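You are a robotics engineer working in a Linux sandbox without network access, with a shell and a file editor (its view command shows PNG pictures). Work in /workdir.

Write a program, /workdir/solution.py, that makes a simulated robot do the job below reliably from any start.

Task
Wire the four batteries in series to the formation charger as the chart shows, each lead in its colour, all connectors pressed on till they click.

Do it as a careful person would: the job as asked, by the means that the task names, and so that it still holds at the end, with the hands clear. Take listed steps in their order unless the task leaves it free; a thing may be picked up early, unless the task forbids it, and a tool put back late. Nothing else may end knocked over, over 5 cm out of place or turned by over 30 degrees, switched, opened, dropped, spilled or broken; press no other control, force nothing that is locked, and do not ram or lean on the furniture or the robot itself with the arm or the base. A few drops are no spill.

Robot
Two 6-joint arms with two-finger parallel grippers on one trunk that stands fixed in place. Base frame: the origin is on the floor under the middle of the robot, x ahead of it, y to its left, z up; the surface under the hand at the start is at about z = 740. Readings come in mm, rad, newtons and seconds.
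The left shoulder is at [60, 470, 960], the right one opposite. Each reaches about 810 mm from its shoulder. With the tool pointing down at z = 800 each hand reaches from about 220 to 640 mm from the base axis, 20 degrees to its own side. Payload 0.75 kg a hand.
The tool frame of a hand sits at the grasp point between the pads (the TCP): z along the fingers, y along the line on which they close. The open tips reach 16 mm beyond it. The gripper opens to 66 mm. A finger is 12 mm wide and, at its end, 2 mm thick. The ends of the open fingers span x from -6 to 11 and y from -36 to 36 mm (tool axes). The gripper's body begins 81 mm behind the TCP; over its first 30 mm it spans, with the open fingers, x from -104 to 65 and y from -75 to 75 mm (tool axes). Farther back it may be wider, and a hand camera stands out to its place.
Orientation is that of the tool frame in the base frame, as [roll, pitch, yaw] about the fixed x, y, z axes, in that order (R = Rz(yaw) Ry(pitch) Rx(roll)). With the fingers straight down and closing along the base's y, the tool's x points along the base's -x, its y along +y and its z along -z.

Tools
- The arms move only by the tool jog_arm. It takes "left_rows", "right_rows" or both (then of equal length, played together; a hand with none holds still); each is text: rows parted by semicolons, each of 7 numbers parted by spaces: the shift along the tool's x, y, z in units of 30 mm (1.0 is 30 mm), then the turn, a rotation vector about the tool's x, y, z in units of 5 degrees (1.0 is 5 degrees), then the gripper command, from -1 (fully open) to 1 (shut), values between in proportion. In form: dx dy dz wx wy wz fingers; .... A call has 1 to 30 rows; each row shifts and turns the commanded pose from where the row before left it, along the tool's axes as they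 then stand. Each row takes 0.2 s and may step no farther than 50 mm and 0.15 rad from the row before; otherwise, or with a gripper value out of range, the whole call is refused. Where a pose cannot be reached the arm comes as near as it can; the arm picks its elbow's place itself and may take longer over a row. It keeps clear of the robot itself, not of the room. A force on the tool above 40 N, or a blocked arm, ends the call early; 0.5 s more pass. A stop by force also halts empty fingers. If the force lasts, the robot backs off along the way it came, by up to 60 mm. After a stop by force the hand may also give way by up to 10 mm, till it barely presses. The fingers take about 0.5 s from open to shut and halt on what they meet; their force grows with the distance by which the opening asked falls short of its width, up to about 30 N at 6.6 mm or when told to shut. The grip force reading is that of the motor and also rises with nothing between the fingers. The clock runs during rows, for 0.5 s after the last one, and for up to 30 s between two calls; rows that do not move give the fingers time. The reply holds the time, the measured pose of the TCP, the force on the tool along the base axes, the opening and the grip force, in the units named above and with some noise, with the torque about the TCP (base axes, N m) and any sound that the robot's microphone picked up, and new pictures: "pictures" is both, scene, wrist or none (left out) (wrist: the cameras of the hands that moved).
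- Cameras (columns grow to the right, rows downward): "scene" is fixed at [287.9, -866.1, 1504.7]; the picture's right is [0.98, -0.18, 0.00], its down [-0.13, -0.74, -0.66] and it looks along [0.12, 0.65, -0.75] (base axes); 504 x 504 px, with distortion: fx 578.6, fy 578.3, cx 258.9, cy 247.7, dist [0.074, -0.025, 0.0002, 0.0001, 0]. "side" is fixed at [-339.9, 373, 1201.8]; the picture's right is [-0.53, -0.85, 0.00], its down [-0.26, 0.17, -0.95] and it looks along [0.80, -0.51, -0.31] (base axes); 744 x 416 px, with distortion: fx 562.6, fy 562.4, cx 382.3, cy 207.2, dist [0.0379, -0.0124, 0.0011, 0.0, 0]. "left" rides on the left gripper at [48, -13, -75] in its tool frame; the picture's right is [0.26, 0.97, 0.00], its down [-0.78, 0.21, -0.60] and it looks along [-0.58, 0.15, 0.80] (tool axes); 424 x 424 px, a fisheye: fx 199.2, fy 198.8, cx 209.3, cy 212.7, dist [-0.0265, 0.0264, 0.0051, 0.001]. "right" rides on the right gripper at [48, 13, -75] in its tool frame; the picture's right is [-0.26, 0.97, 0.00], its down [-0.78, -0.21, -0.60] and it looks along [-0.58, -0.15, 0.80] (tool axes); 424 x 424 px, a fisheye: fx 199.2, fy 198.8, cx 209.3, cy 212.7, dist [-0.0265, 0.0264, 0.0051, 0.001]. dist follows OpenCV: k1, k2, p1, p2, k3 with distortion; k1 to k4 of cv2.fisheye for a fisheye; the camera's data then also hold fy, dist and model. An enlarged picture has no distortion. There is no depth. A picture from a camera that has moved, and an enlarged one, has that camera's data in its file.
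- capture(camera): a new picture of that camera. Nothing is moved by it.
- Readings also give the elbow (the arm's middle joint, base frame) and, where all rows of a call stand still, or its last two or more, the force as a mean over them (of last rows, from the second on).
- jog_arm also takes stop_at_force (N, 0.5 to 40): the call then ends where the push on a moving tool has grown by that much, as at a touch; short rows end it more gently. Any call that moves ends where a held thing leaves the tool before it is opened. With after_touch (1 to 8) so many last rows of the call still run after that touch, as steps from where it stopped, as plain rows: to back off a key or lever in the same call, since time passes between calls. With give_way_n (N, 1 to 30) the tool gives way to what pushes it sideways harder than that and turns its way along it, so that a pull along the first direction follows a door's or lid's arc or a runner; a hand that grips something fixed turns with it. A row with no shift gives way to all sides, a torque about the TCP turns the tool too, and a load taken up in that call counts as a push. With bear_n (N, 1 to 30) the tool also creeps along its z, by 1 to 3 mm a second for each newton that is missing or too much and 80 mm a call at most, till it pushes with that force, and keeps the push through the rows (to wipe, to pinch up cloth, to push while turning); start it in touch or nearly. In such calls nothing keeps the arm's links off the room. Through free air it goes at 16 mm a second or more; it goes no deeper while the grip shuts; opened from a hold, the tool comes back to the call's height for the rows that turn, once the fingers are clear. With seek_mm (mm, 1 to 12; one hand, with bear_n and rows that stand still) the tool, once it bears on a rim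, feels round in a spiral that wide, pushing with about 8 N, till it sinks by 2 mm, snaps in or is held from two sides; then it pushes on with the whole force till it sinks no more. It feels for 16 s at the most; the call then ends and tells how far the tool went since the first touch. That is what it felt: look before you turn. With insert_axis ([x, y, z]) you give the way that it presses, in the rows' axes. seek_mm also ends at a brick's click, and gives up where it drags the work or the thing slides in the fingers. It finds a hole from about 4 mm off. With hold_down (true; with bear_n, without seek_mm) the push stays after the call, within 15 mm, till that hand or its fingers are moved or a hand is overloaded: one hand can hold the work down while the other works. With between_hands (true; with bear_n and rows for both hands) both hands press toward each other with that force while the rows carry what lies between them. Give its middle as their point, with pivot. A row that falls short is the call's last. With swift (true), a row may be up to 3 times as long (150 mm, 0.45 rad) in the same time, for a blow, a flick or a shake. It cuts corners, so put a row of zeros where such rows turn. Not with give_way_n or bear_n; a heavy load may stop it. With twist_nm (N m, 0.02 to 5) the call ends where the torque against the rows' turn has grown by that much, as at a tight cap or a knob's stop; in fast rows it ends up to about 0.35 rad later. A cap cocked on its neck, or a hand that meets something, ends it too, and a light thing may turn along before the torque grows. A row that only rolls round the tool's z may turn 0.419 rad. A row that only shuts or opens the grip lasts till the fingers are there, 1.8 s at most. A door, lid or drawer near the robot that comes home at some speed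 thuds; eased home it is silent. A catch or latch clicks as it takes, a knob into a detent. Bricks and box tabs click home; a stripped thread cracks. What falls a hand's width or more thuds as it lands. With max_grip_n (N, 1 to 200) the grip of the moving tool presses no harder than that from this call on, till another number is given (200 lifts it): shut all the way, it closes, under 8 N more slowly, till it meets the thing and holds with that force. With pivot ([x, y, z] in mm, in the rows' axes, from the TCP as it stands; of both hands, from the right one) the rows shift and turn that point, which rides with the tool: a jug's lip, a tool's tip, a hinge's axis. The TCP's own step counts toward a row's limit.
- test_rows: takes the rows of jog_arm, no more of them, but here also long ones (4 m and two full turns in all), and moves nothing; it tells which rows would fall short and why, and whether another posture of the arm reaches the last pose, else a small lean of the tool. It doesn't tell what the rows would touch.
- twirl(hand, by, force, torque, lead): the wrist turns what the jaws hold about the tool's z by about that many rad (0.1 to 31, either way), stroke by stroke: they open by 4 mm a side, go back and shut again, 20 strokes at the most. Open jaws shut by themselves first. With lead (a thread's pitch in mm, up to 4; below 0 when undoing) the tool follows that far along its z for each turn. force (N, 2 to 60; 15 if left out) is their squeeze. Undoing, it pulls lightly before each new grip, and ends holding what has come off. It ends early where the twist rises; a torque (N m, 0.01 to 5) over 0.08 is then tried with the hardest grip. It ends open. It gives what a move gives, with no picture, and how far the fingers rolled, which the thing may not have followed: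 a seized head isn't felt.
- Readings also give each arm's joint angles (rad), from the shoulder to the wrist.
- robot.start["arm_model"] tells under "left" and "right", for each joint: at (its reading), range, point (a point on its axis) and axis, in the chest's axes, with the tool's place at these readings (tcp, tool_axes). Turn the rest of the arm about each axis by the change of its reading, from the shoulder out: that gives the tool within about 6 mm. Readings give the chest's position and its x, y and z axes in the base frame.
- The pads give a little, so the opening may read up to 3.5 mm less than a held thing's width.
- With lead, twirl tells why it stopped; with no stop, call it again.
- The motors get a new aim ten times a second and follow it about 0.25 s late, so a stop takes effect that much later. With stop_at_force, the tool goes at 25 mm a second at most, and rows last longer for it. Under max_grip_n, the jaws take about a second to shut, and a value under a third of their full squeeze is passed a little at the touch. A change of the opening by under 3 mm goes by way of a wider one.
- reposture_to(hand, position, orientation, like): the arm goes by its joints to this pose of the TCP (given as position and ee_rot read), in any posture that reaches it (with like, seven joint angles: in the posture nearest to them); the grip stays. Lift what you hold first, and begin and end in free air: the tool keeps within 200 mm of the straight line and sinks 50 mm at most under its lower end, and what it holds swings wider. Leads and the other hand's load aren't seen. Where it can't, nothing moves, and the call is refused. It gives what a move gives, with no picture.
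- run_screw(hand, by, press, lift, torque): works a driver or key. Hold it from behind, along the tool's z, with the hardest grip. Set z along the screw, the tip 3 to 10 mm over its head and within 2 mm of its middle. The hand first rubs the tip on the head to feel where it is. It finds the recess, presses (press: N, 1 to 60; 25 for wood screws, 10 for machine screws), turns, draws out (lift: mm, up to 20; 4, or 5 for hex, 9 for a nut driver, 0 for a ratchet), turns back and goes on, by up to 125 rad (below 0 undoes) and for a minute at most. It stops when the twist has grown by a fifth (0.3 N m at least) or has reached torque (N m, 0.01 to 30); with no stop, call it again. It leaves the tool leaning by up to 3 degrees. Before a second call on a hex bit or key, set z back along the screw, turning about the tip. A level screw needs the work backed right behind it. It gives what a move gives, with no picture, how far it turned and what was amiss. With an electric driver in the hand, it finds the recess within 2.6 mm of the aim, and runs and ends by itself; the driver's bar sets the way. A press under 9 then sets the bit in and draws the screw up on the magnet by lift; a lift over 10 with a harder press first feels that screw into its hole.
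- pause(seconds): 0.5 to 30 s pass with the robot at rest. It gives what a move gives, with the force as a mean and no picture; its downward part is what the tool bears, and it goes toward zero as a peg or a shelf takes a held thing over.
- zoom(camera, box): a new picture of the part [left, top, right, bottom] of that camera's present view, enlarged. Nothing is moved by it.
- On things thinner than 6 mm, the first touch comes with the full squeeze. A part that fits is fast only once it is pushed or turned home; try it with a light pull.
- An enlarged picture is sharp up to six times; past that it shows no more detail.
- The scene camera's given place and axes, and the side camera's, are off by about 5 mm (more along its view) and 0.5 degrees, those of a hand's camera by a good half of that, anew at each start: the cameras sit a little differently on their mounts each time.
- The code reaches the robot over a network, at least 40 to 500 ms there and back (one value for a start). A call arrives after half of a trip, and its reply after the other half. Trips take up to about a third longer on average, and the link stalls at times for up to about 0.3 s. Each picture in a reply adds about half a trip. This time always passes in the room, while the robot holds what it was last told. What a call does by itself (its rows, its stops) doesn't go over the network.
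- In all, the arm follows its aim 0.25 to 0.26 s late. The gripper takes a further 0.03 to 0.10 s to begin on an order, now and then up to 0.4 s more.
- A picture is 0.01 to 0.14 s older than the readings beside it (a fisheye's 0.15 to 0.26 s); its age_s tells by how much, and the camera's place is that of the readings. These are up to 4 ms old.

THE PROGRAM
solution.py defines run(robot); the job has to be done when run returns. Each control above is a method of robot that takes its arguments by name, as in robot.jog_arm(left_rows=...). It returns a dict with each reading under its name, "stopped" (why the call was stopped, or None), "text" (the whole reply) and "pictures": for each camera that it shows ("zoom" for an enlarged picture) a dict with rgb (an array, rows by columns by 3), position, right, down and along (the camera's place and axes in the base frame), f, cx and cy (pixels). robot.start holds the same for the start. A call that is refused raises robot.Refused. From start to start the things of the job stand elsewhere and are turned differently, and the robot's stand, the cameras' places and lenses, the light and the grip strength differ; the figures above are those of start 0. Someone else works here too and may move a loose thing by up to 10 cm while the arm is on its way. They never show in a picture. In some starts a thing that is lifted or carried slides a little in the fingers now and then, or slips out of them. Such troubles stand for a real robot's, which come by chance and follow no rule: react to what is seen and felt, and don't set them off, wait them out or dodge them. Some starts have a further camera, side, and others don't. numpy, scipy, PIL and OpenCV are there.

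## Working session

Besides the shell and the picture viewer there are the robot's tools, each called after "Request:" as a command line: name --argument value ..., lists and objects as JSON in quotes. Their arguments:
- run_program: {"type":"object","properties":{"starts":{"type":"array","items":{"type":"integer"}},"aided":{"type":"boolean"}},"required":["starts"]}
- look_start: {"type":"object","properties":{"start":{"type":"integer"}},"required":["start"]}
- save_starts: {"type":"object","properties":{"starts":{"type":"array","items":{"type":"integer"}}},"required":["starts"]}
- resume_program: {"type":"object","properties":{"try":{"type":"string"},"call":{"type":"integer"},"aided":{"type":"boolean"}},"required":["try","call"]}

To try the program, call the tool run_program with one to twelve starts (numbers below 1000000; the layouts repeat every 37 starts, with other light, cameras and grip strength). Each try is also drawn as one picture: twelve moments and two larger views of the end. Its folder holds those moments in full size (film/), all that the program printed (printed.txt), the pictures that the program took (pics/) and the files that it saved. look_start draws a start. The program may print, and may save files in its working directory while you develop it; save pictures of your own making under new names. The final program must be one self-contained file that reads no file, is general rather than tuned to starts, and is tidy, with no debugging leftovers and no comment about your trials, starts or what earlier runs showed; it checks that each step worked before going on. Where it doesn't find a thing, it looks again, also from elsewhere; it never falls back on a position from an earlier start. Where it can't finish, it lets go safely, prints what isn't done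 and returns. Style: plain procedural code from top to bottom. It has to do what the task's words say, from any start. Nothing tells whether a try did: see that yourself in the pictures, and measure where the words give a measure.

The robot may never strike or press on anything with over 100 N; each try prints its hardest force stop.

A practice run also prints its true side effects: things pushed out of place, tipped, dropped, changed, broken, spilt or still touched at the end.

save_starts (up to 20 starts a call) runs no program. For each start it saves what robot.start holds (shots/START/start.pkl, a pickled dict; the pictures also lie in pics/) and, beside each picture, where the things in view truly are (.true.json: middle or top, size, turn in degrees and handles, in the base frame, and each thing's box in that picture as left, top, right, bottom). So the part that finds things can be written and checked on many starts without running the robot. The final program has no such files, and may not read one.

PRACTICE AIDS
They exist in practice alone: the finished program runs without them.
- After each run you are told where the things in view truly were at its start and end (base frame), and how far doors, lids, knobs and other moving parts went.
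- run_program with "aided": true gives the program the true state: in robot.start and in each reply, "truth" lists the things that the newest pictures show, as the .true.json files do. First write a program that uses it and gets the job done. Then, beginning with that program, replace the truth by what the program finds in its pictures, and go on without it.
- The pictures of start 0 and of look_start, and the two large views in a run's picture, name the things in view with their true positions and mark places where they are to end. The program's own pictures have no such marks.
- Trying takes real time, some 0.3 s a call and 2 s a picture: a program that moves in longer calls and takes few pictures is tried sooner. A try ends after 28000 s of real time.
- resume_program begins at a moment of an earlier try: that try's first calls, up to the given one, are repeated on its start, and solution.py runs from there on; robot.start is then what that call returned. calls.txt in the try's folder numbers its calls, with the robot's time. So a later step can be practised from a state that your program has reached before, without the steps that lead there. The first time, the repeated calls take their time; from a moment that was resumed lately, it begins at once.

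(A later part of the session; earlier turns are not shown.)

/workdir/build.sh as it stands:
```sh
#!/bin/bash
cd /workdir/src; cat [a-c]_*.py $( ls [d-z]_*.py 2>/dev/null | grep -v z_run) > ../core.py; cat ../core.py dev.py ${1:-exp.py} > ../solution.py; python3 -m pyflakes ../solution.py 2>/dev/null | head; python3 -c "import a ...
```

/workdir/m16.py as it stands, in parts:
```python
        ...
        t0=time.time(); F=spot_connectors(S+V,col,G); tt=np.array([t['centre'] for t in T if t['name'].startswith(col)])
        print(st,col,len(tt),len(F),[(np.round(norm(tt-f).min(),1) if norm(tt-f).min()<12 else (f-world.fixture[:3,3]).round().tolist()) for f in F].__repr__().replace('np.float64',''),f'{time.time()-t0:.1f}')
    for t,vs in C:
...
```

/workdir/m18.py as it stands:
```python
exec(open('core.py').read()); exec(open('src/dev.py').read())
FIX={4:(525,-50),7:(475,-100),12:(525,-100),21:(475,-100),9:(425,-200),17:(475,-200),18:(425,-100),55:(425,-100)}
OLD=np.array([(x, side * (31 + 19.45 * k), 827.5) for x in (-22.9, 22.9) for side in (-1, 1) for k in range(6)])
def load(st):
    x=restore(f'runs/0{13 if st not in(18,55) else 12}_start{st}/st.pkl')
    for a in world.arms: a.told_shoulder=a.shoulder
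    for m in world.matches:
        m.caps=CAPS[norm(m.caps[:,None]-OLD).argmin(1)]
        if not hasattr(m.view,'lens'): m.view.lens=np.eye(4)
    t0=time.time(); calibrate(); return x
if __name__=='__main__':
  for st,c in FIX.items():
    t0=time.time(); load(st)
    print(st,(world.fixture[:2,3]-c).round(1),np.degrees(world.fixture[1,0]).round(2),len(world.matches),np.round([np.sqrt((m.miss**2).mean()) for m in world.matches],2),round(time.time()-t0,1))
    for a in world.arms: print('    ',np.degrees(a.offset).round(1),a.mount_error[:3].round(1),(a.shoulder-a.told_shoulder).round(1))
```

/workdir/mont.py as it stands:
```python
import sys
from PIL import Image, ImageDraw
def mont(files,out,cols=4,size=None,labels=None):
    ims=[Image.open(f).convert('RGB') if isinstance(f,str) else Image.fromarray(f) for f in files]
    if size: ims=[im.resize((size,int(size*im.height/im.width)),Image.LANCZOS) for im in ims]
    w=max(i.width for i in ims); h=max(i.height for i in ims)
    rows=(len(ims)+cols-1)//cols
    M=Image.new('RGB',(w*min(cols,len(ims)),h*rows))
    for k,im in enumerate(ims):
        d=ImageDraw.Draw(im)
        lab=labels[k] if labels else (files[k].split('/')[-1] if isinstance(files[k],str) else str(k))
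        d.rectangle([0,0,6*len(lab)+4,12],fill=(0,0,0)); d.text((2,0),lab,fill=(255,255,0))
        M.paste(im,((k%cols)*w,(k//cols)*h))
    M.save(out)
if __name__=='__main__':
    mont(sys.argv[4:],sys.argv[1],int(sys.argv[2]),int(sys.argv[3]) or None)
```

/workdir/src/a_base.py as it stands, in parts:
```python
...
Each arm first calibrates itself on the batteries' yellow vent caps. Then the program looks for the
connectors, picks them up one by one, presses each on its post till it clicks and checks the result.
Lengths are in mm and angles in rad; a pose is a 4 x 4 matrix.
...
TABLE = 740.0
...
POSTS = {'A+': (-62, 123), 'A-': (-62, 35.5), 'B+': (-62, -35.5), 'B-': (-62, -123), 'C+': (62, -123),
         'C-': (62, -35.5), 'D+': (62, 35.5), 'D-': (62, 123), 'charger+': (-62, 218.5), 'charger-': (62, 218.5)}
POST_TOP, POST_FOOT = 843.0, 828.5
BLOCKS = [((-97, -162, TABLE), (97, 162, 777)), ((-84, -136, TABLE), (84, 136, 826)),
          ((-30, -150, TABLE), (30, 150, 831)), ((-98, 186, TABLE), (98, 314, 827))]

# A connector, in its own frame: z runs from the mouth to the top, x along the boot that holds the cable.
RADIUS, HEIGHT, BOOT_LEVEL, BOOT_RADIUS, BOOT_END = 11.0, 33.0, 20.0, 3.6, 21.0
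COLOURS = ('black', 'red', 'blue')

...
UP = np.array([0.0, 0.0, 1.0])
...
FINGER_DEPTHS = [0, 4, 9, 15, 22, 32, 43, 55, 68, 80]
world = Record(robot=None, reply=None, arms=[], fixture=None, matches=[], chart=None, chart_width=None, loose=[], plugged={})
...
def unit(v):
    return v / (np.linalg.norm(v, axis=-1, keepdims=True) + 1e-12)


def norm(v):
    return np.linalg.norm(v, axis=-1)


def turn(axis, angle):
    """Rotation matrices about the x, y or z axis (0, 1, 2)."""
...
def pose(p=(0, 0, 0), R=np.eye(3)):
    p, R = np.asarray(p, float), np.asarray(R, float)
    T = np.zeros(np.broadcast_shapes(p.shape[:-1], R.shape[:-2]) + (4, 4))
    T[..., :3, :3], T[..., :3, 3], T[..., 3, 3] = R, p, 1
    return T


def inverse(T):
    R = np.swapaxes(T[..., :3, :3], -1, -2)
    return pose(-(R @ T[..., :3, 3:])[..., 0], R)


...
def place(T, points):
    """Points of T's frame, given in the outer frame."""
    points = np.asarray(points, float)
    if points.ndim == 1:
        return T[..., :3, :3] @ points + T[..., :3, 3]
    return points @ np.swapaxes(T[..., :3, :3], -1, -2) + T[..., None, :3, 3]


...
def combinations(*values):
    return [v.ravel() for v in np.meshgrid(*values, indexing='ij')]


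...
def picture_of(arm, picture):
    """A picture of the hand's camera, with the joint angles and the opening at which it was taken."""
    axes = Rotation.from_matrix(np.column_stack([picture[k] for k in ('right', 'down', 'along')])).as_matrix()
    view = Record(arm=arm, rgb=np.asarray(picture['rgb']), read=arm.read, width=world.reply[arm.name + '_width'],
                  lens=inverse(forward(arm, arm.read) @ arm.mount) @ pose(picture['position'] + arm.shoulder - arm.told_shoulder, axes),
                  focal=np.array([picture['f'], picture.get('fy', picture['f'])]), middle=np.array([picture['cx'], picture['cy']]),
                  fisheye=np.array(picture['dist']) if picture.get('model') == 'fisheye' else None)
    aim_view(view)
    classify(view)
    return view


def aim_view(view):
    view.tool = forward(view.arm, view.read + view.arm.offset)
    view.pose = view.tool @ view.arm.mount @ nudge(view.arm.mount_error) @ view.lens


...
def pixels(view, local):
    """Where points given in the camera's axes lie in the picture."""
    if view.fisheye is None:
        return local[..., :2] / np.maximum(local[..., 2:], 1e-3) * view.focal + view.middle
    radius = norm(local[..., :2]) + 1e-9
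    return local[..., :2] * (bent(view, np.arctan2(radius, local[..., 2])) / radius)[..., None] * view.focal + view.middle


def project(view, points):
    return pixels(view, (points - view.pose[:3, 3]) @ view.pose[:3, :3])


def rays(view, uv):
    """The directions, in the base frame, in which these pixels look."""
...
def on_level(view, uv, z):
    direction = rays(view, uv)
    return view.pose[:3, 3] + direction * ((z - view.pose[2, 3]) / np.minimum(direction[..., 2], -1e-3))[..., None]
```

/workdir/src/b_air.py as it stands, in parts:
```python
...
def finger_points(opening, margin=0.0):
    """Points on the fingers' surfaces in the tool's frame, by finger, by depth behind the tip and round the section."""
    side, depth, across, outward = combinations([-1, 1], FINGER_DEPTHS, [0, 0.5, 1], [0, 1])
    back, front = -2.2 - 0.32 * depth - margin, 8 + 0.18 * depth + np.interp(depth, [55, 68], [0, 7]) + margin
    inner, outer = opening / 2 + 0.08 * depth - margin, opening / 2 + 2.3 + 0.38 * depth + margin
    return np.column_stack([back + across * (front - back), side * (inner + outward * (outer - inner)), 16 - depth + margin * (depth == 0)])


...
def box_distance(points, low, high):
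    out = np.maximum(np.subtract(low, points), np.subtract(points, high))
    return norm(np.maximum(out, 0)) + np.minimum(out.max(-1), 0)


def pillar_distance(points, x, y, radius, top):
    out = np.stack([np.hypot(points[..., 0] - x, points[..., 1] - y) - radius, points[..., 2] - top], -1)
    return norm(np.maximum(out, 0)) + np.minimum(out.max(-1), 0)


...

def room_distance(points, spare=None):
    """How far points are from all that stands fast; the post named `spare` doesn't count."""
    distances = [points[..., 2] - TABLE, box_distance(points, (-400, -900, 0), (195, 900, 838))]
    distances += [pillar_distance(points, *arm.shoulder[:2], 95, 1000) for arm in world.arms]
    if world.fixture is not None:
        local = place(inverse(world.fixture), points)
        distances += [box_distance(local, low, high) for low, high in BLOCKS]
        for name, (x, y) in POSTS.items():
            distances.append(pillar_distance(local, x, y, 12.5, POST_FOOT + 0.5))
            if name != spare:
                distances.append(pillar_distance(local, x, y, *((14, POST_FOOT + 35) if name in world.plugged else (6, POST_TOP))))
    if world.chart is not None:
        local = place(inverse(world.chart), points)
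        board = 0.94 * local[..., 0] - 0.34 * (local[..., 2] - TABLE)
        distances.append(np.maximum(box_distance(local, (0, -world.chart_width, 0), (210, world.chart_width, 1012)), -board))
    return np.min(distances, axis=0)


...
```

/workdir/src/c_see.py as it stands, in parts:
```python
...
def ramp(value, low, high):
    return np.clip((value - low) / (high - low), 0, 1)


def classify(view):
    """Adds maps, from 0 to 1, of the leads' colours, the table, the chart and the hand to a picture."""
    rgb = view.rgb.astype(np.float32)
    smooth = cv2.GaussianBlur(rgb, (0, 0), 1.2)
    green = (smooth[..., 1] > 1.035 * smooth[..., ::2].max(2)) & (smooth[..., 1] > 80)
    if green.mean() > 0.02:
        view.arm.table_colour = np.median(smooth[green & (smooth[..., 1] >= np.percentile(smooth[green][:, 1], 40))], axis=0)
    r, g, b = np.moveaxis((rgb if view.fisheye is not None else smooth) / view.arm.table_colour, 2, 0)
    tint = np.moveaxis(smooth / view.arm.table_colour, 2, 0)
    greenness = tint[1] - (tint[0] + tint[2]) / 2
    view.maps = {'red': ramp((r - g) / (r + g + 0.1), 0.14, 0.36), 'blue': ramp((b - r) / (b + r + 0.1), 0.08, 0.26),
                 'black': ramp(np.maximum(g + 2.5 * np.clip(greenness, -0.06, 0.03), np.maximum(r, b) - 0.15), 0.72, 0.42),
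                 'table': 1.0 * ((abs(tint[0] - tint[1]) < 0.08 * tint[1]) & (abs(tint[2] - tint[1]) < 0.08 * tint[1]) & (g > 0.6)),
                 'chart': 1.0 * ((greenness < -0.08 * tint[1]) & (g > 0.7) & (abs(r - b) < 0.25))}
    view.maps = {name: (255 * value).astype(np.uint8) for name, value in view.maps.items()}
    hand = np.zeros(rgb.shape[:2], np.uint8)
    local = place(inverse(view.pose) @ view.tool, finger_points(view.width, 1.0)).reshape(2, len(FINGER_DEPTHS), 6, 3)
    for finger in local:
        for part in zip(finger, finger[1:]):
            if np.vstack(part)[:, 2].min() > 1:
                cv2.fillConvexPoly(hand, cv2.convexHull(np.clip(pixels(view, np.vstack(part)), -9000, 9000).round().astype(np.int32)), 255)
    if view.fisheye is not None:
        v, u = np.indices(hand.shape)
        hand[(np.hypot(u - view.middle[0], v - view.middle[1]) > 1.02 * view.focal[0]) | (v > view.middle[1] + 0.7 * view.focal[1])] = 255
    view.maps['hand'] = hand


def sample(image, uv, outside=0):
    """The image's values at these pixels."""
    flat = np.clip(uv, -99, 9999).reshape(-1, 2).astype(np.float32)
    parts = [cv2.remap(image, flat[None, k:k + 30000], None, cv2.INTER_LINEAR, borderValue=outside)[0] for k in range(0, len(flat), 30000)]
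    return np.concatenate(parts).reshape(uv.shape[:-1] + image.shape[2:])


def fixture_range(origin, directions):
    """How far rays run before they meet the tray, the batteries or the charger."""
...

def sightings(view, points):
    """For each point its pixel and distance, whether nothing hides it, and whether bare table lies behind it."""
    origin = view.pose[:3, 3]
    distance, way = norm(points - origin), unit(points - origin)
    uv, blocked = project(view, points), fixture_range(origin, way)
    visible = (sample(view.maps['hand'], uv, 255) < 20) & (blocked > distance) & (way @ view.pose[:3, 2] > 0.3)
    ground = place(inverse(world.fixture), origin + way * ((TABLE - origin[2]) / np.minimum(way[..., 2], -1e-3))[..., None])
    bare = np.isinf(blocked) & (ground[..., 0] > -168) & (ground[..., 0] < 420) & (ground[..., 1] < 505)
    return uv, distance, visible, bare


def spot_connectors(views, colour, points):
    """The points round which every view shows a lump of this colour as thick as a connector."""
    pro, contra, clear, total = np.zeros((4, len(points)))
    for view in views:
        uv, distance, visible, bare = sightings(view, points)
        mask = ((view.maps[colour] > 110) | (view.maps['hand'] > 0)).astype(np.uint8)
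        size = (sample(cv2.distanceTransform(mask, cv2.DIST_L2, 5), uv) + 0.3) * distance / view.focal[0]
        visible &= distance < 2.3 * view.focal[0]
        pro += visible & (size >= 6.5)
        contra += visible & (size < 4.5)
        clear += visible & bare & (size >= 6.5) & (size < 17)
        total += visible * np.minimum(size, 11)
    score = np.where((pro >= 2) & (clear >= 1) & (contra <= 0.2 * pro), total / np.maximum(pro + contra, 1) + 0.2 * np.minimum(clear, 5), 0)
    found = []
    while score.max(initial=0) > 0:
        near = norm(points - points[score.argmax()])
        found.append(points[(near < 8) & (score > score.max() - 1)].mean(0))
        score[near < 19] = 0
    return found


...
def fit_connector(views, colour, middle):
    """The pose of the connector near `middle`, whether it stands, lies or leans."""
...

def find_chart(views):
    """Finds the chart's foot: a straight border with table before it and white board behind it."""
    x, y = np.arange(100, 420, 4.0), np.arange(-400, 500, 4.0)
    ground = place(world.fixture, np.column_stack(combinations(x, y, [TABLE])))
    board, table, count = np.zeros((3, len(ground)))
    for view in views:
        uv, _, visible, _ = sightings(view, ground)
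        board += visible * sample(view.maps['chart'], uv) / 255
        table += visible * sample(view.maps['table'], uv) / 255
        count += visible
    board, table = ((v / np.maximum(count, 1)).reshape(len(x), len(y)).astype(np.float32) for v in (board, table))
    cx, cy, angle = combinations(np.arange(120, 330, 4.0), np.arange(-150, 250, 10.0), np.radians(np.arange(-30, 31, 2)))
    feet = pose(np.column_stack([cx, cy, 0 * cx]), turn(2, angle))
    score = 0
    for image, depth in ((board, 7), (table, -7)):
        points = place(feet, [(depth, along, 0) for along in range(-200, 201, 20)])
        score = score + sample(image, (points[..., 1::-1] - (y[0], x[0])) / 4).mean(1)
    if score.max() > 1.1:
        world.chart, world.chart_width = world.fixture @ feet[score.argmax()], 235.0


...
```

View /workdir/view/a.png

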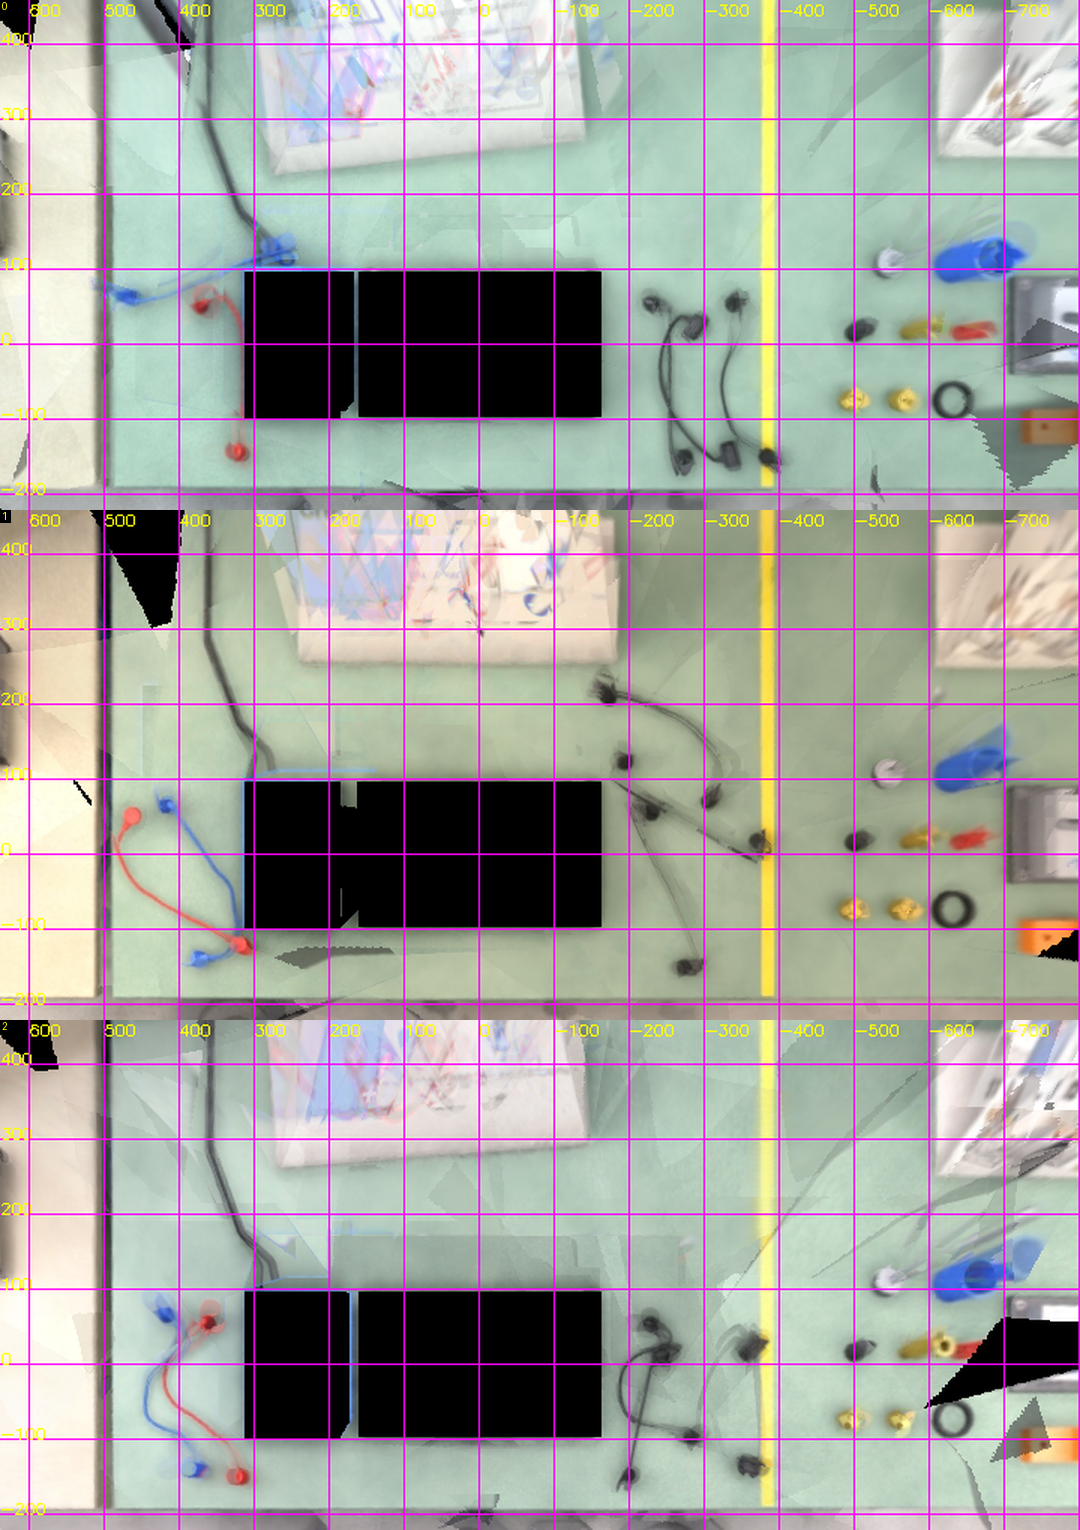

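```bash
cd /workdir; python3 - <<'E'
s=open('src/c_see.py').read()
a=s.index("def classify(view):"); b=s.index("def sample(")
s=s[:a]+'''def hand_mask(view):
    """The pixels that show the hand itself, or lie outside the fisheye's circle."""
    hand = np.zeros(view.rgb.shape[:2], np.uint8)
    local = place(inverse(view.pose) @ view.tool, finger_points(view.width, 0.8)).reshape(2, len(FINGER_DEPTHS), 6, 3)
    for finger in local:
        for part in zip(finger, finger[1:]):
            if np.vstack(part)[:, 2].min() > 1:
                cv2.fillConvexPoly(hand, cv2.convexHull(np.clip(pixels(view, np.vstack(part)), -9000, 9000).round().astype(np.int32)), 255)
    if view.fisheye is not None:
        v, u = np.indices(hand.shape)
        hand[(np.hypot(u - view.middle[0], v - view.middle[1]) > 1.02 * view.focal[0]) | (v > view.middle[1] + 0.7 * view.focal[1])] = 255
    return hand


def classify(view):
    """Adds maps to a picture: of the hand, of what lies behind each pixel, and from 0 to 255 of the colours."""
    origin, uv = view.pose[:3, 3], np.indices(view.rgb.shape[:2])[::-1].transpose(1, 2, 0)
    view.hand = hand_mask(view)
    view.reach = np.minimum(fixture_range(origin, rays(view, uv)), 5000).astype(np.float32)
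    ground = place(inverse(world.fixture), on_level(view, uv, TABLE))[..., :2]
    bare = (view.reach == 5000) & np.all((ground > BENCH[0]) & (ground < BENCH[1]), -1)
    view.bare = 255 * cv2.erode(bare.astype(np.uint8), np.ones((3, 3)))
    rgb = view.rgb.astype(np.float32)
    smooth = cv2.GaussianBlur(rgb, (0, 0), 1.2)
    table = smooth[bare & (view.hand == 0) & (ground[..., 0] < 220)]
    if len(table) > 3000:
        view.arm.table_colour = np.median(table[table[:, 1] >= np.percentile(table[:, 1], 55)], axis=0)
    r, g, b = np.moveaxis((rgb if view.fisheye is not None else smooth) / view.arm.table_colour, 2, 0)
    tint = np.moveaxis(smooth / view.arm.table_colour, 2, 0)
    greenness = tint[1] - (tint[0] + tint[2]) / 2
    maps = {'red': ramp((r - g) / (r + g + 0.1), 0.14, 0.36), 'blue': ramp((b - r) / (b + r + 0.1), 0.08, 0.26),
            'black': ramp(np.maximum(g + 2.5 * np.clip(greenness, -0.06, 0.03), np.maximum(r, b) - 0.15), 0.72, 0.42),
            'table': (abs(tint[0] - tint[1]) < 0.08 * tint[1]) & (abs(tint[2] - tint[1]) < 0.08 * tint[1]) & (g > 0.6),
            'chart': (greenness < -0.08 * tint[1]) & (g > 0.7) & (abs(r - b) < 0.25)}
    view.maps = {name: (255.0 * value).astype(np.uint8) for name, value in maps.items()}
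    return view


'''+s[b:]
a=s.index("def sightings("); b=s.index("def spot_connectors")
s=s[:a]+'''def sightings(view, points):
    """For each point its pixel and distance, whether nothing hides it, and whether bare table lies behind it."""
    local = (points - view.pose[:3, 3]) @ view.pose[:3, :3]
    uv, distance = pixels(view, local), norm(local)
    visible = (sample(view.hand, uv, 255) < 20) & (sample(view.reach, uv) > distance) & (local[..., 2] > 0.3 * distance)
    return uv, distance, visible, sample(view.bare, uv) > 200


'''+s[b:]
s=s.replace("(view.maps['hand'] > 0)","(view.hand > 0)")
a=s.index("def find_chart(")
s=s[:a]+'''def cable_doubt(views, colour, points):
    """From 0 to 1, how much the pictures speak against a cable at each of these points."""
    against, count = 0.1, 0.4
    for view in views:
        uv, distance, visible, bare = sightings(view, points)
        doubt = ramp(sample(view.gaps[colour], uv) * distance / view.focal[0], 0.3, 3.5)
        weight = visible * np.minimum(1, (1.3 * view.focal[0] / distance) ** 2) * np.where(bare | (colour == 'red'), 1, doubt)
        against, count = against + weight * doubt, count + weight
    return np.where(room_distance(points, posts=False) > 0.5, against / count, 3.0)


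def trace_cables(views, colour, ends):
    """The cable that fits the pictures best between any two of these points: its cost and its course, by pair."""
    for view in views:
        view.gaps = {colour: cv2.distanceTransform((view.maps[colour] < 70).astype(np.uint8), cv2.DIST_L2, 5)}
    step, cables = 8.0, {}
    bend, around = combinations([0.22, 0.5], np.radians(np.arange(0, 360, 45)))
    bend, around = np.append(bend, 0), np.append(around, 0)
    for first, start in enumerate(ends):
        heading, rise = combinations(np.radians(np.arange(0, 360, 12)), np.radians(np.arange(-72, 80, 16)))
        way = (turn(2, heading) @ turn(1, -rise))[:, :, 0]
        course, cost = start + step * np.arange(3)[:, None] * way[:, None], np.zeros(len(way))
        for count in range(3, int(LEAD_LENGTH / step) + 4):
            across = unit(np.cross(way, UP) + 1e-6)
            ways = (np.cos(bend)[:, None, None] * way + np.sin(bend)[:, None, None]
                    * (np.cos(around)[:, None, None] * across + np.sin(around)[:, None, None] * np.cross(across, way))).reshape(-1, 3)
            parents = np.tile(np.arange(len(way)), len(bend))
            points = course[parents, -1] + step * ways
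            costs = cost[parents] + np.repeat(0.8 * bend ** 2, len(way)) + cable_doubt(views, colour, points)
            order = np.argsort(costs)[:4000]
            keep = order[np.sort(np.unique(np.round(np.hstack([points / 5, ways * 1.2])[order]), axis=0, return_index=True)[1])[:500]]
            course, way, cost = np.concatenate([course[parents[keep]], points[keep, None]], 1), ways[keep], costs[keep]
            for second, end in enumerate(ends):
                gap = norm(course[:, -1] - end)
                total = cost + 0.12 * np.maximum(gap - 16, 0) + 0.12 * np.maximum(abs(count * step + gap - LEAD_LENGTH) - 10, 0)
                pair = min(first, second), max(first, second)
                if second != first and total.min() < cables.get(pair, (np.inf,))[0]:
                    cables[pair] = total.min(), course[total.argmin()]
    return cables


def pairings(members):
    """All ways to split these into pairs; of an odd number, one stays single."""
    if len(members) < 2:
        return [[]]
    ways = [[(members[0], other)] + rest for other in members[1:] for rest in pairings([m for m in members[1:] if m != other])]
    return ways + (pairings(members[1:]) if len(members) % 2 else [])


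'''+s[a:]
open('src/c_see.py','w').write(s)

s=open('src/a_base.py').read()
s=s.replace("    aim_view(view)\n    classify(view)\n    return view","    aim_view(view)\n    return view")
s=s.replace("'charger+': (-62, 218.5), 'charger-': (62, 218.5)}","'charger+': (-62, 220), 'charger-': (62, 220)}")
s=s.replace("((-30, -150, TABLE), (30, 150, 831)), ((-98, 186, TABLE), (98, 314, 827))]","""((-30, -150, TABLE), (30, 150, 831)), ((-98, 186, TABLE), (98, 314, 827))]
BENCH = (-188, -470), (420, 485)
NEIGHBOURS = [((-200, -900, 0), (500, -474, 775)), ((70, -900, 0), (500, -520, 870)), ((240, -1100, 0), (500, -595, 1010)),
              ((-200, 540, 0), (500, 900, 770)), ((-200, 600, 0), (500, 1000, 900))]""")
s=s.replace("COLOURS = (","LEAD_LENGTH = 256.0\nCOLOURS = (")
open('src/a_base.py','w').write(s)

s=open('src/b_air.py').read()
a=s.index("def room_distance"); b=s.index("    if world.chart is not None:")
s=s[:a]+'''def room_distance(points, spare=None, posts=True):
    """How far points are from all that stands fast; the post named `spare` doesn't count."""
    distances = [points[..., 2] - TABLE, box_distance(points, (-400, -900, 0), (195, 900, 838))]
    distances += [pillar_distance(points, *arm.shoulder[:2], 95, 1000) for arm in world.arms]
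    if world.fixture is not None:
        local = place(inverse(world.fixture), points)
        distances += [box_distance(local, low, high) for low, high in BLOCKS + NEIGHBOURS]
        for name, (x, y) in POSTS.items() if posts else ():
            distances.append(pillar_distance(local, x, y, 12.5, POST_FOOT + 0.5))
            if name != spare:
                distances.append(pillar_distance(local, x, y, *((14, POST_FOOT + 35) if name in world.plugged else (6, POST_TOP))))
'''+s[b:]
open('src/b_air.py','w').write(s)
E
./build.sh; cat > m21.py <<'E'
from m18 import *
from mont import mont
import sys
ims=[];lab=[]
for st in(4,7,12,21,9,17):
    V,S,TR,C=load(st); T=[t for t in TR if 'connector' in t['name']]; d=np.append(world.fixture[:2,3]-FIX[st],0)
    for v in V+S: aim_view(v); classify(v)
    G=place(world.fixture,np.column_stack(combinations(np.arange(-186,300,3.),np.arange(-465,485,3.),[753])))
    for col in COLOURS:
        t0=time.time(); F=spot_connectors(S,col,G); tt=np.array([t['centre'] for t in T if t['name'].startswith(col)])+d
        fits=[fit_connector(S,col,f) for f in F]
        print(st,col,len(tt),len(F),[((np.round(norm(tt-f.middle).min(),1) if norm(tt-f.middle).min()<12 else (f.middle-world.fixture[:3,3]).round().tolist()),round(f.flaw,2)) for f in fits if f].__repr__().replace('np.float64',''),f'{time.time()-t0:.1f}')
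        if col=='black':
            fits=sorted([f for f in fits if f],key=lambda f:f.flaw)[:6]
            t0=time.time(); K=trace_cables(S,col,[f.middle for f in fits]); P=sorted(pairings(list(range(len(fits)))),key=lambda p:sum(K[k][0] for k in p))
            print('    ',[[round(float(K[k][0]),1) for k in p] for p in P[:3]],round(time.time()-t0,1))
            c=np.mean([f.middle for f in fits],0)
            for v in sorted(S,key=lambda v:-sum(sightings(v,np.array([f.middle for f in fits]))[2])+norm(v.pose[:2,3]-c[:2])/300)[:2]:
                im=cv2.resize(v.rgb,None,fx=2,fy=2)
                for k,cl in zip(P[0],((255,0,0),(0,255,255),(255,0,255))):
                    for p in project(v,K[k][1]): cv2.circle(im,tuple((p*2+.5).round().astype(int)),1,cl,-1)
                u=(project(v,c)*2).clip(200,648).astype(int); ims.append(im[u[1]-200:u[1]+200,u[0]-200:u[0]+200]); lab.append(str(st))
mont(ims,'view/a.png',4,400,lab)
E
python3 m21.py
```

```text
4 black 8 8 [((2.3), (0.34)), ((3.6), (0.65)), ((8.5), (0.59)), ((1.0), (0.38)), ((0.8), (0.35)), ((7.3), (0.54)), ((2.3), (0.33)), ((1.1), (0.55))] 11.3
     [[2.1, 7.9, 2.1], [8.1, 2.1, 2.1], [13.0, 2.1, 1.7]] 6.1
4 red 2 2 [((1.7), (0.45)), ((1.7), (0.37))] 1.5
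4 blue 2 2 [((1.7), (0.73)), ((1.3), (0.83))] 1.8
7 black 6 7 [((4.7), (0.8)), ((3.2), (0.49)), ((1.2), (0.43)), ((2.2), (0.31)), ((4.0), (0.74)), ((4.1), (0.32)), ((2.5), (0.32))] 6.9
     [[9.0, 1.4, 2.9], [2.9, 1.4, 9.2], [10.2, 1.6, 2.9]] 5.0
7 red 2 2 [((3.5), (0.2)), ((4.8), (0.36))] 1.1
7 blue 2 6 [((3.9), (0.2)), ([232.0, 141.0, 769.0], (2.45)), ((4.3), (0.16)), ([221.0, 159.0, 784.0], (2.03)), ([278.0, 165.0, 759.0], (2.63)), ([274.0, 159.0, 759.0], (2.63))] 12.1
12 black 6 8 [((2.9), (0.31)), ((3.1), (0.32)), ((3.0), (0.24)), ((2.0), (0.41)), ((3.3), (0.41)), ((3.0), (0.23)), ((2.8), (0.31)), ((3.3), (0.64))] 10.7
     [[2.2, 2.2, 2.2], [2.2, 2.2, 2.2], [2.6, 2.2, 6.3]] 4.9
12 red 2 2 [((4.1), (0.64)), ((4.2), (0.58))] 1.8
12 blue 2 3 [((3.7), (0.64)), ([103.0, 303.0, 758.0], (0.94)), ((4.8), (0.39))] 2.1
21 black 6 7 [((1.2), (0.3)), ((1.1), (0.33)), ((2.0), (0.32)), ((1.3), (0.29)), ((1.9), (0.29)), ((1.2), (0.17)), ((0.9), (0.43))] 6.8
     [[2.2, 2.6, 1.7], [2.2, 2.6, 1.7], [2.2, 4.0, 2.8]] 5.0
21 red 2 2 [((3.5), (0.23)), ((4.0), (0.3))] 1.5
21 blue 2 3 [((2.7), (0.28)), ((2.5), (0.15)), ([282.0, 136.0, 786.0], (2.33))] 5.1
9 black 6 6 [((1.9), (0.65)), ((2.0), (0.67)), ((1.9), (0.47)), ((0.7), (0.7)), ((1.8), (0.83)), ((2.7), (0.48))] 11.8
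     [[5.2, 3.0, 2.7], [3.8, 3.0, 4.7], [3.7, 3.0, 10.6]] 5.3
9 red 2 2 [((2.1), (1.26)), ((2.8), (1.24))] 1.9
9 blue 2 3 [((2.2), (1.1)), ((2.7), (0.95)), ([247.0, 124.0, 769.0], (3.02))] 4.7
17 black 6 7 [((2.6), (0.47)), ((5.6), (0.83)), ((1.9), (0.44)), ((5.6), (0.82)), ((2.6), (0.27)), ((1.5), (0.36)), ((2.7), (0.36))] 13.2
     [[1.9, 2.1, 1.7], [9.3, 4.6, 1.7], [1.9, 13.4, 6.9]] 5.5
17 red 2 1 [((2.5), (0.16))] 0.4
17 blue 2 2 [((2.0), (0.14)), ((0.3), (0.24))] 1.2
```

View /workdir/view/a.png

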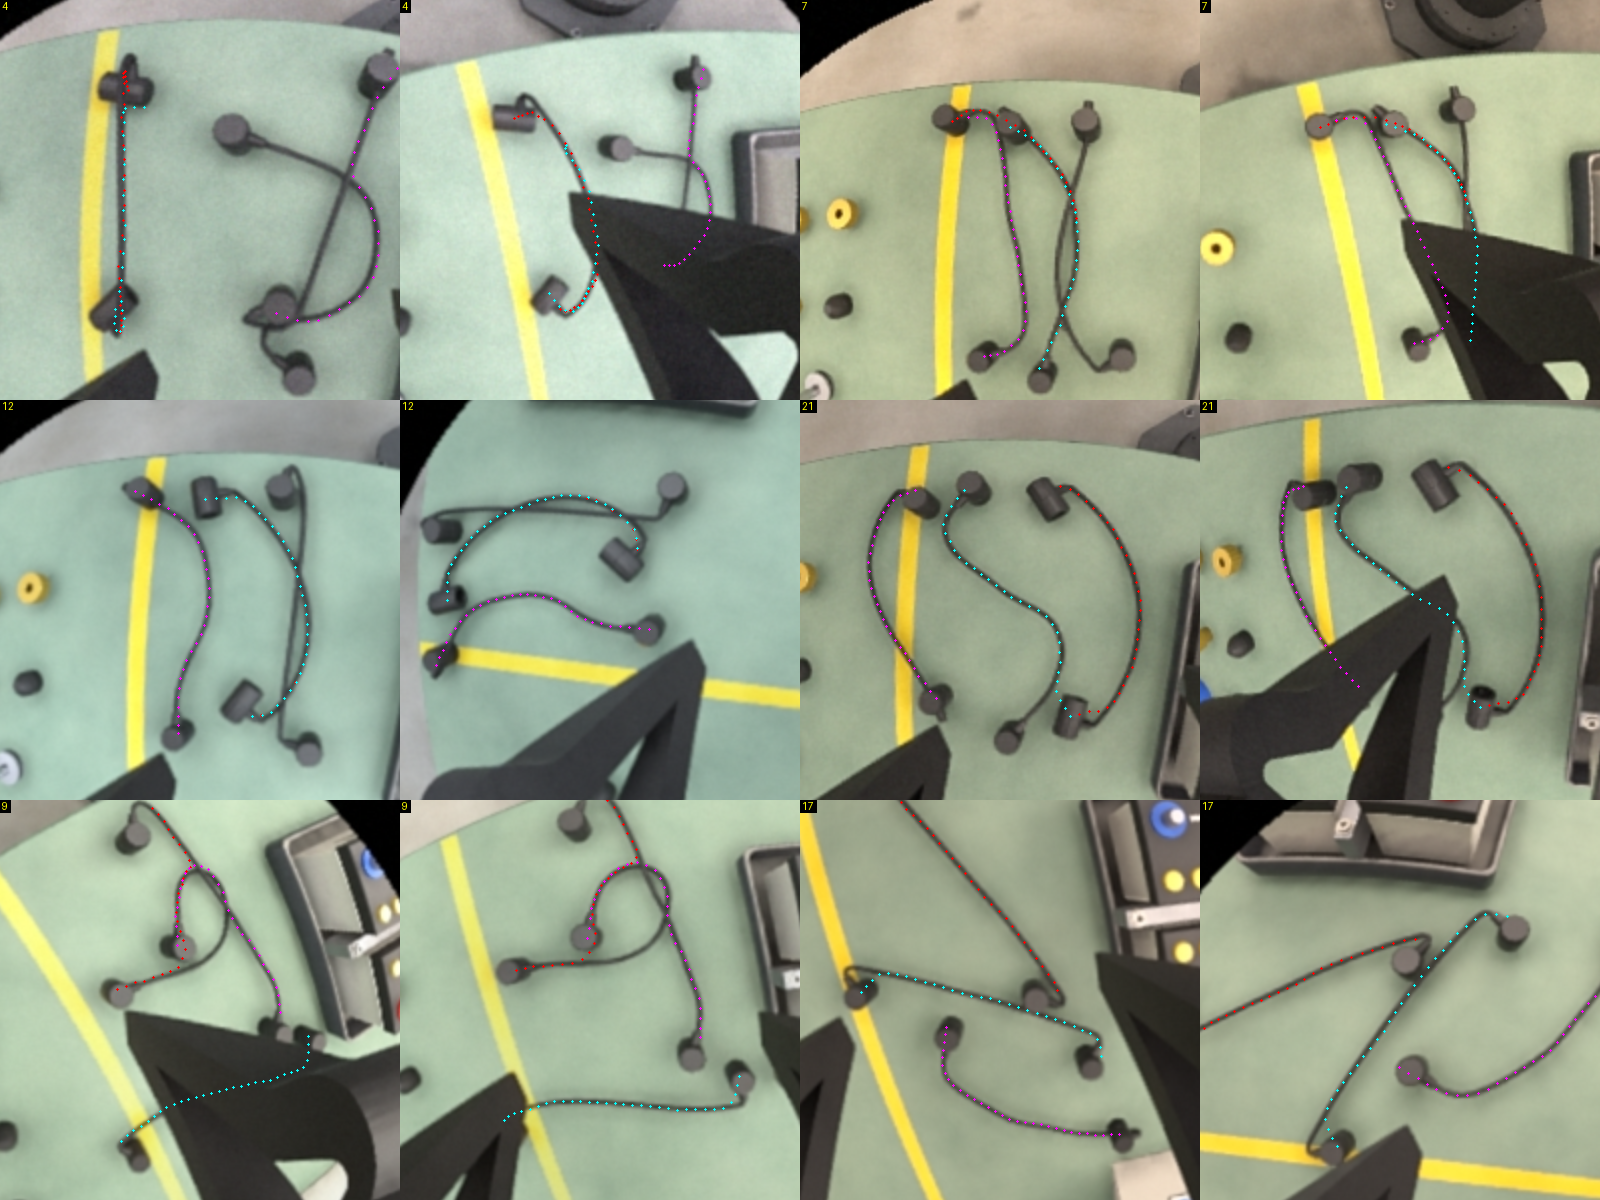

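```bash
cd /workdir; python3 - <<'E'
from PIL import Image
from mont import mont
import numpy as np
ims=[]
for f in ['runs/014_start18/film/'+n for n in('06_72s.png','07_83s.png','08_96s.png','11_134s.png')]+['runs/014_start18/pics/068_zoom.png','runs/014_start18/pics/076_zoom.png','runs/014_start18/pics/085_zoom.png','runs/014_start18/pics/042_zoom.png']:
    im=Image.open(f).convert('RGB'); print(im.size); ims.append(np.array(im))
mont(ims,'view/a.png',4,400)
E
ls runs/014_start18/pics | tail -8
```

```text
(640, 400)
(640, 400)
(640, 400)
(640, 400)
(424, 424)
(424, 424)
(424, 424)
(424, 424)
105_zoom.json
105_zoom.png
107_zoom.json
107_zoom.png
111_zoom.json
111_zoom.png
113_zoom.json
113_zoom.png
```

View /workdir/view/a.png

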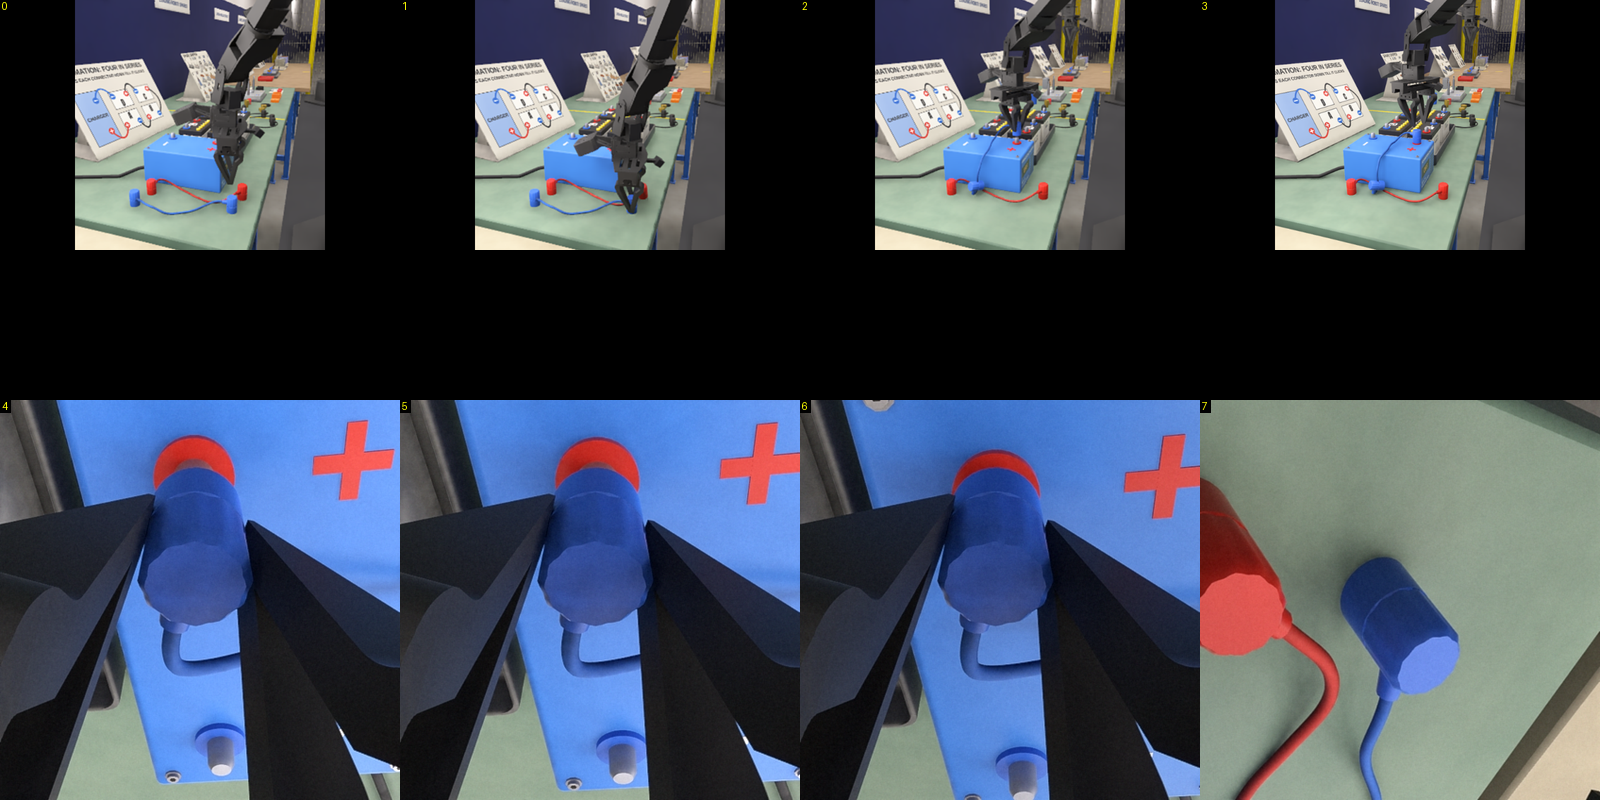

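```bash
cd /workdir; python3 - <<'E'
s=open('src/c_see.py').read()
a=s.index("def cable_doubt("); b=s.index("def pairings(")
s=s[:a]+'''def cable_doubt(views, colour, points):
    """From 0 to 1, how much the pictures speak against a cable at each of these points."""
    against, count = 0.1, 0.4
    for view in views:
        uv, distance, visible, bare = sightings(view, points)
        doubt = ramp(sample(view.gaps, uv) * distance / view.focal[0], 0.3, 3.5)
        weight = visible * np.minimum(1, (1.3 * view.focal[0] / distance) ** 2) * np.where(bare | (colour == 'red'), 1, doubt)
        against, count = against + weight * doubt, count + weight
    local = place(inverse(world.fixture), points)
    solid = np.min([points[:, 2] - TABLE] + [box_distance(local, low, high) for low, high in BLOCKS], axis=0) < 0.5
    return np.where(solid, 3.0, against / count)


def trace_cables(views, colour, ends):
    """The cable that fits the pictures best between any two of these connectors: its cost and its course, by pair."""
    for view in views:
        view.gaps = cv2.distanceTransform((view.maps[colour] < 70).astype(np.uint8), cv2.DIST_L2, 5)
    angle = np.radians(np.arange(0, 360, 15))
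    rings = [place(end.pose, turn(2, angle) @ (CABLE_ROOT, 0, BOOT_LEVEL)) for end in ends]
    ring_costs = [4 * cable_doubt(views, colour, ring) + 0.6 * (1 - np.cos(angle)) for ring in rings]
    bend, around = (np.append(v, 0) for v in combinations([0.13, 0.3, 0.6], np.radians(np.arange(0, 360, 60))))
    steps, cables = 27, {}
    for first, ring in enumerate(rings):
        root, heading, rise = combinations(np.argsort(ring_costs[first])[:8], np.radians(np.arange(0, 360, 20)), np.radians(np.arange(-60, 90, 20)))
        course, way, cost = ring[root, None], (turn(2, heading) @ turn(1, -rise))[:, :, 0], ring_costs[first][root]
        for count in range(1, steps + 2):
            across, spin = unit(np.cross(way, UP) + 1e-6), (around + count)[:, None, None]
            ways = (np.cos(bend)[:, None, None] * way
                    + np.sin(bend)[:, None, None] * (np.cos(spin) * across + np.sin(spin) * np.cross(across, way))).reshape(-1, 3)
            parents = np.tile(np.arange(len(way)), len(bend))
            points = course[parents, -1] + CABLE_LENGTH / steps * ways
            inside = np.min([norm(points - end.middle) for end in ends], axis=0) < 13
            costs = cost[parents] + np.repeat(1.6 * bend ** 2, len(way)) + cable_doubt(views, colour, points) + 0.2 * inside
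            order = np.argsort(costs)[:5000]
            keep = order[np.sort(np.unique(np.round(np.hstack([points / 4, ways * 1.6])[order]), axis=0, return_index=True)[1])[:600]]
            course, way, cost = np.concatenate([course[parents[keep]], points[keep, None]], 1), ways[keep], costs[keep]
            for second in range(len(ends)) if count >= steps - 1 else ():
                total = cost + (0.25 * np.maximum(norm(course[:, -1, None] - rings[second]) - 4, 0) + ring_costs[second]).min(1)
                pair = min(first, second), max(first, second)
                if second != first and total.min() < cables.get(pair, (np.inf,))[0]:
                    cables[pair] = total.min(), course[total.argmin()]
    return cables


'''+s[b:]
open('src/c_see.py','w').write(s)
s=open('src/a_base.py').read()
s=s.replace("LEAD_LENGTH = 256.0\n","CABLE_ROOT, CABLE_LENGTH, CABLE_RADIUS = 18.0, 220.0, 2.3\n")
open('src/a_base.py','w').write(s)
E
./build.sh; cat > m21.py <<'E'
from m18 import *
from mont import mont
import sys
ims=[];lab=[]
for st in(4,7,12,21,9,17):
    V,S,TR,C=load(st); T=[t for t in TR if 'connector' in t['name']]; d=np.append(world.fixture[:2,3]-FIX[st],0)
    S=[v for v in S if v.arm.name=='right']
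    for v in S: aim_view(v); classify(v)
    G=place(world.fixture,np.column_stack(combinations(np.arange(-186,300,3.),np.arange(-465,-100,3.),[753])))
    col='black'
    F=spot_connectors(S,col,G); fits=[]
    for f in F:
        c=fit_connector(S,col,f)
        if c and all(norm(c.middle-o.middle)>15 for o in fits): fits.append(c)
    fits=sorted(fits,key=lambda f:f.flaw)[:6]
    out=[]
    for f in fits:
        t=min(T,key=lambda t:norm(t['centre']+d-f.middle)); R=f.pose
        out.append((t['tilt'],round(np.degrees(np.arccos(R[2,2]))),round((np.degrees(np.arctan2(R[1,0],R[0,0]))-t['yaw']+180)%360-180)))
    print(st,len(F),out)
    t0=time.time(); K=trace_cables(S,col,fits); P=sorted(pairings(list(range(len(fits)))),key=lambda p:sum(K[k][0] for k in p))
    print('    ',[[round(float(K[k][0]),1) for k in p] for p in P[:3]],[len(K[k][1]) for k in P[0]],round(time.time()-t0,1))
    c=np.mean([f.middle for f in fits],0)
    for v in sorted(S,key=lambda v:-sum(sightings(v,np.array([f.middle for f in fits]))[2])+norm(v.pose[:2,3]-c[:2])/300)[:1]:
        im=cv2.resize(v.rgb,None,fx=2,fy=2)
        for k,cl in zip(P[0],((255,0,0),(0,255,255),(255,0,255))):
            for p in project(v,K[k][1]): cv2.circle(im,tuple((p*2+.5).round().astype(int)),1,cl,-1)
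        u=(project(v,c)*2).clip(200,648).astype(int); ims.append(im[u[1]-200:u[1]+200,u[0]-200:u[0]+200]); lab.append(str(st))
mont(ims,'view/a.png',3,400,lab)
E
python3 m21.py
```

```text
4 8 [(90, 92, 0), (90, 88, 1), (0, 2, 1), (0, 1, -1), (0, 88, -75), (0, 2, -1)]
     [[2.2, 3.6, 2.3], [2.2, 3.2, 3.0], [16.3, 23.0, 2.3]] [29, 28, 28] 4.3
7 7 [(0, 3, 0), (0, 1, 0), (0, 1, 0), (0, 0, 0), (0, 81, 110), (0, 1, -2)]
     [[2.9, 2.6, 3.2], [2.9, 2.4, 4.8], [8.0, 3.2, 3.5]] [29, 29, 29] 4.0
12 8 [(90, 92, -2), (90, 90, 0), (0, 2, 0), (0, 1, 0), (0, 1, -2), (0, 1, -2)]
     [[2.3, 3.0, 1.9], [2.3, 2.1, 3.0], [4.1, 13.3, 1.9]] [29, 29, 28] 5.2
21 7 [(90, 90, 0), (0, 1, -1), (90, 90, 0), (1, 4, 4), (0, 1, 0), (0, 0, -1)]
     [[1.8, 4.1, 3.5], [1.8, 14.5, 5.4], [14.6, 5.2, 3.5]] [29, 29, 29] 4.5
9 6 [(0, 2, -9), (0, 1, 0), (0, 3, -3), (0, 3, 2), (0, 2, -2), (0, 2, 1)]
     [[1.9, 4.0, 5.9], [1.9, 7.1, 4.0], [1.9, 9.2, 15.1]] [28, 29, 29] 5.5
17 7 [(0, 1, 2), (0, 1, 1), (0, 1, 0), (0, 6, -1), (0, 2, -1), (0, 98, -53)]
     [[2.4, 2.8, 3.2], [12.6, 8.6, 3.2], [2.4, 22.5, 19.6]] [28, 29, 29] 5.7
```

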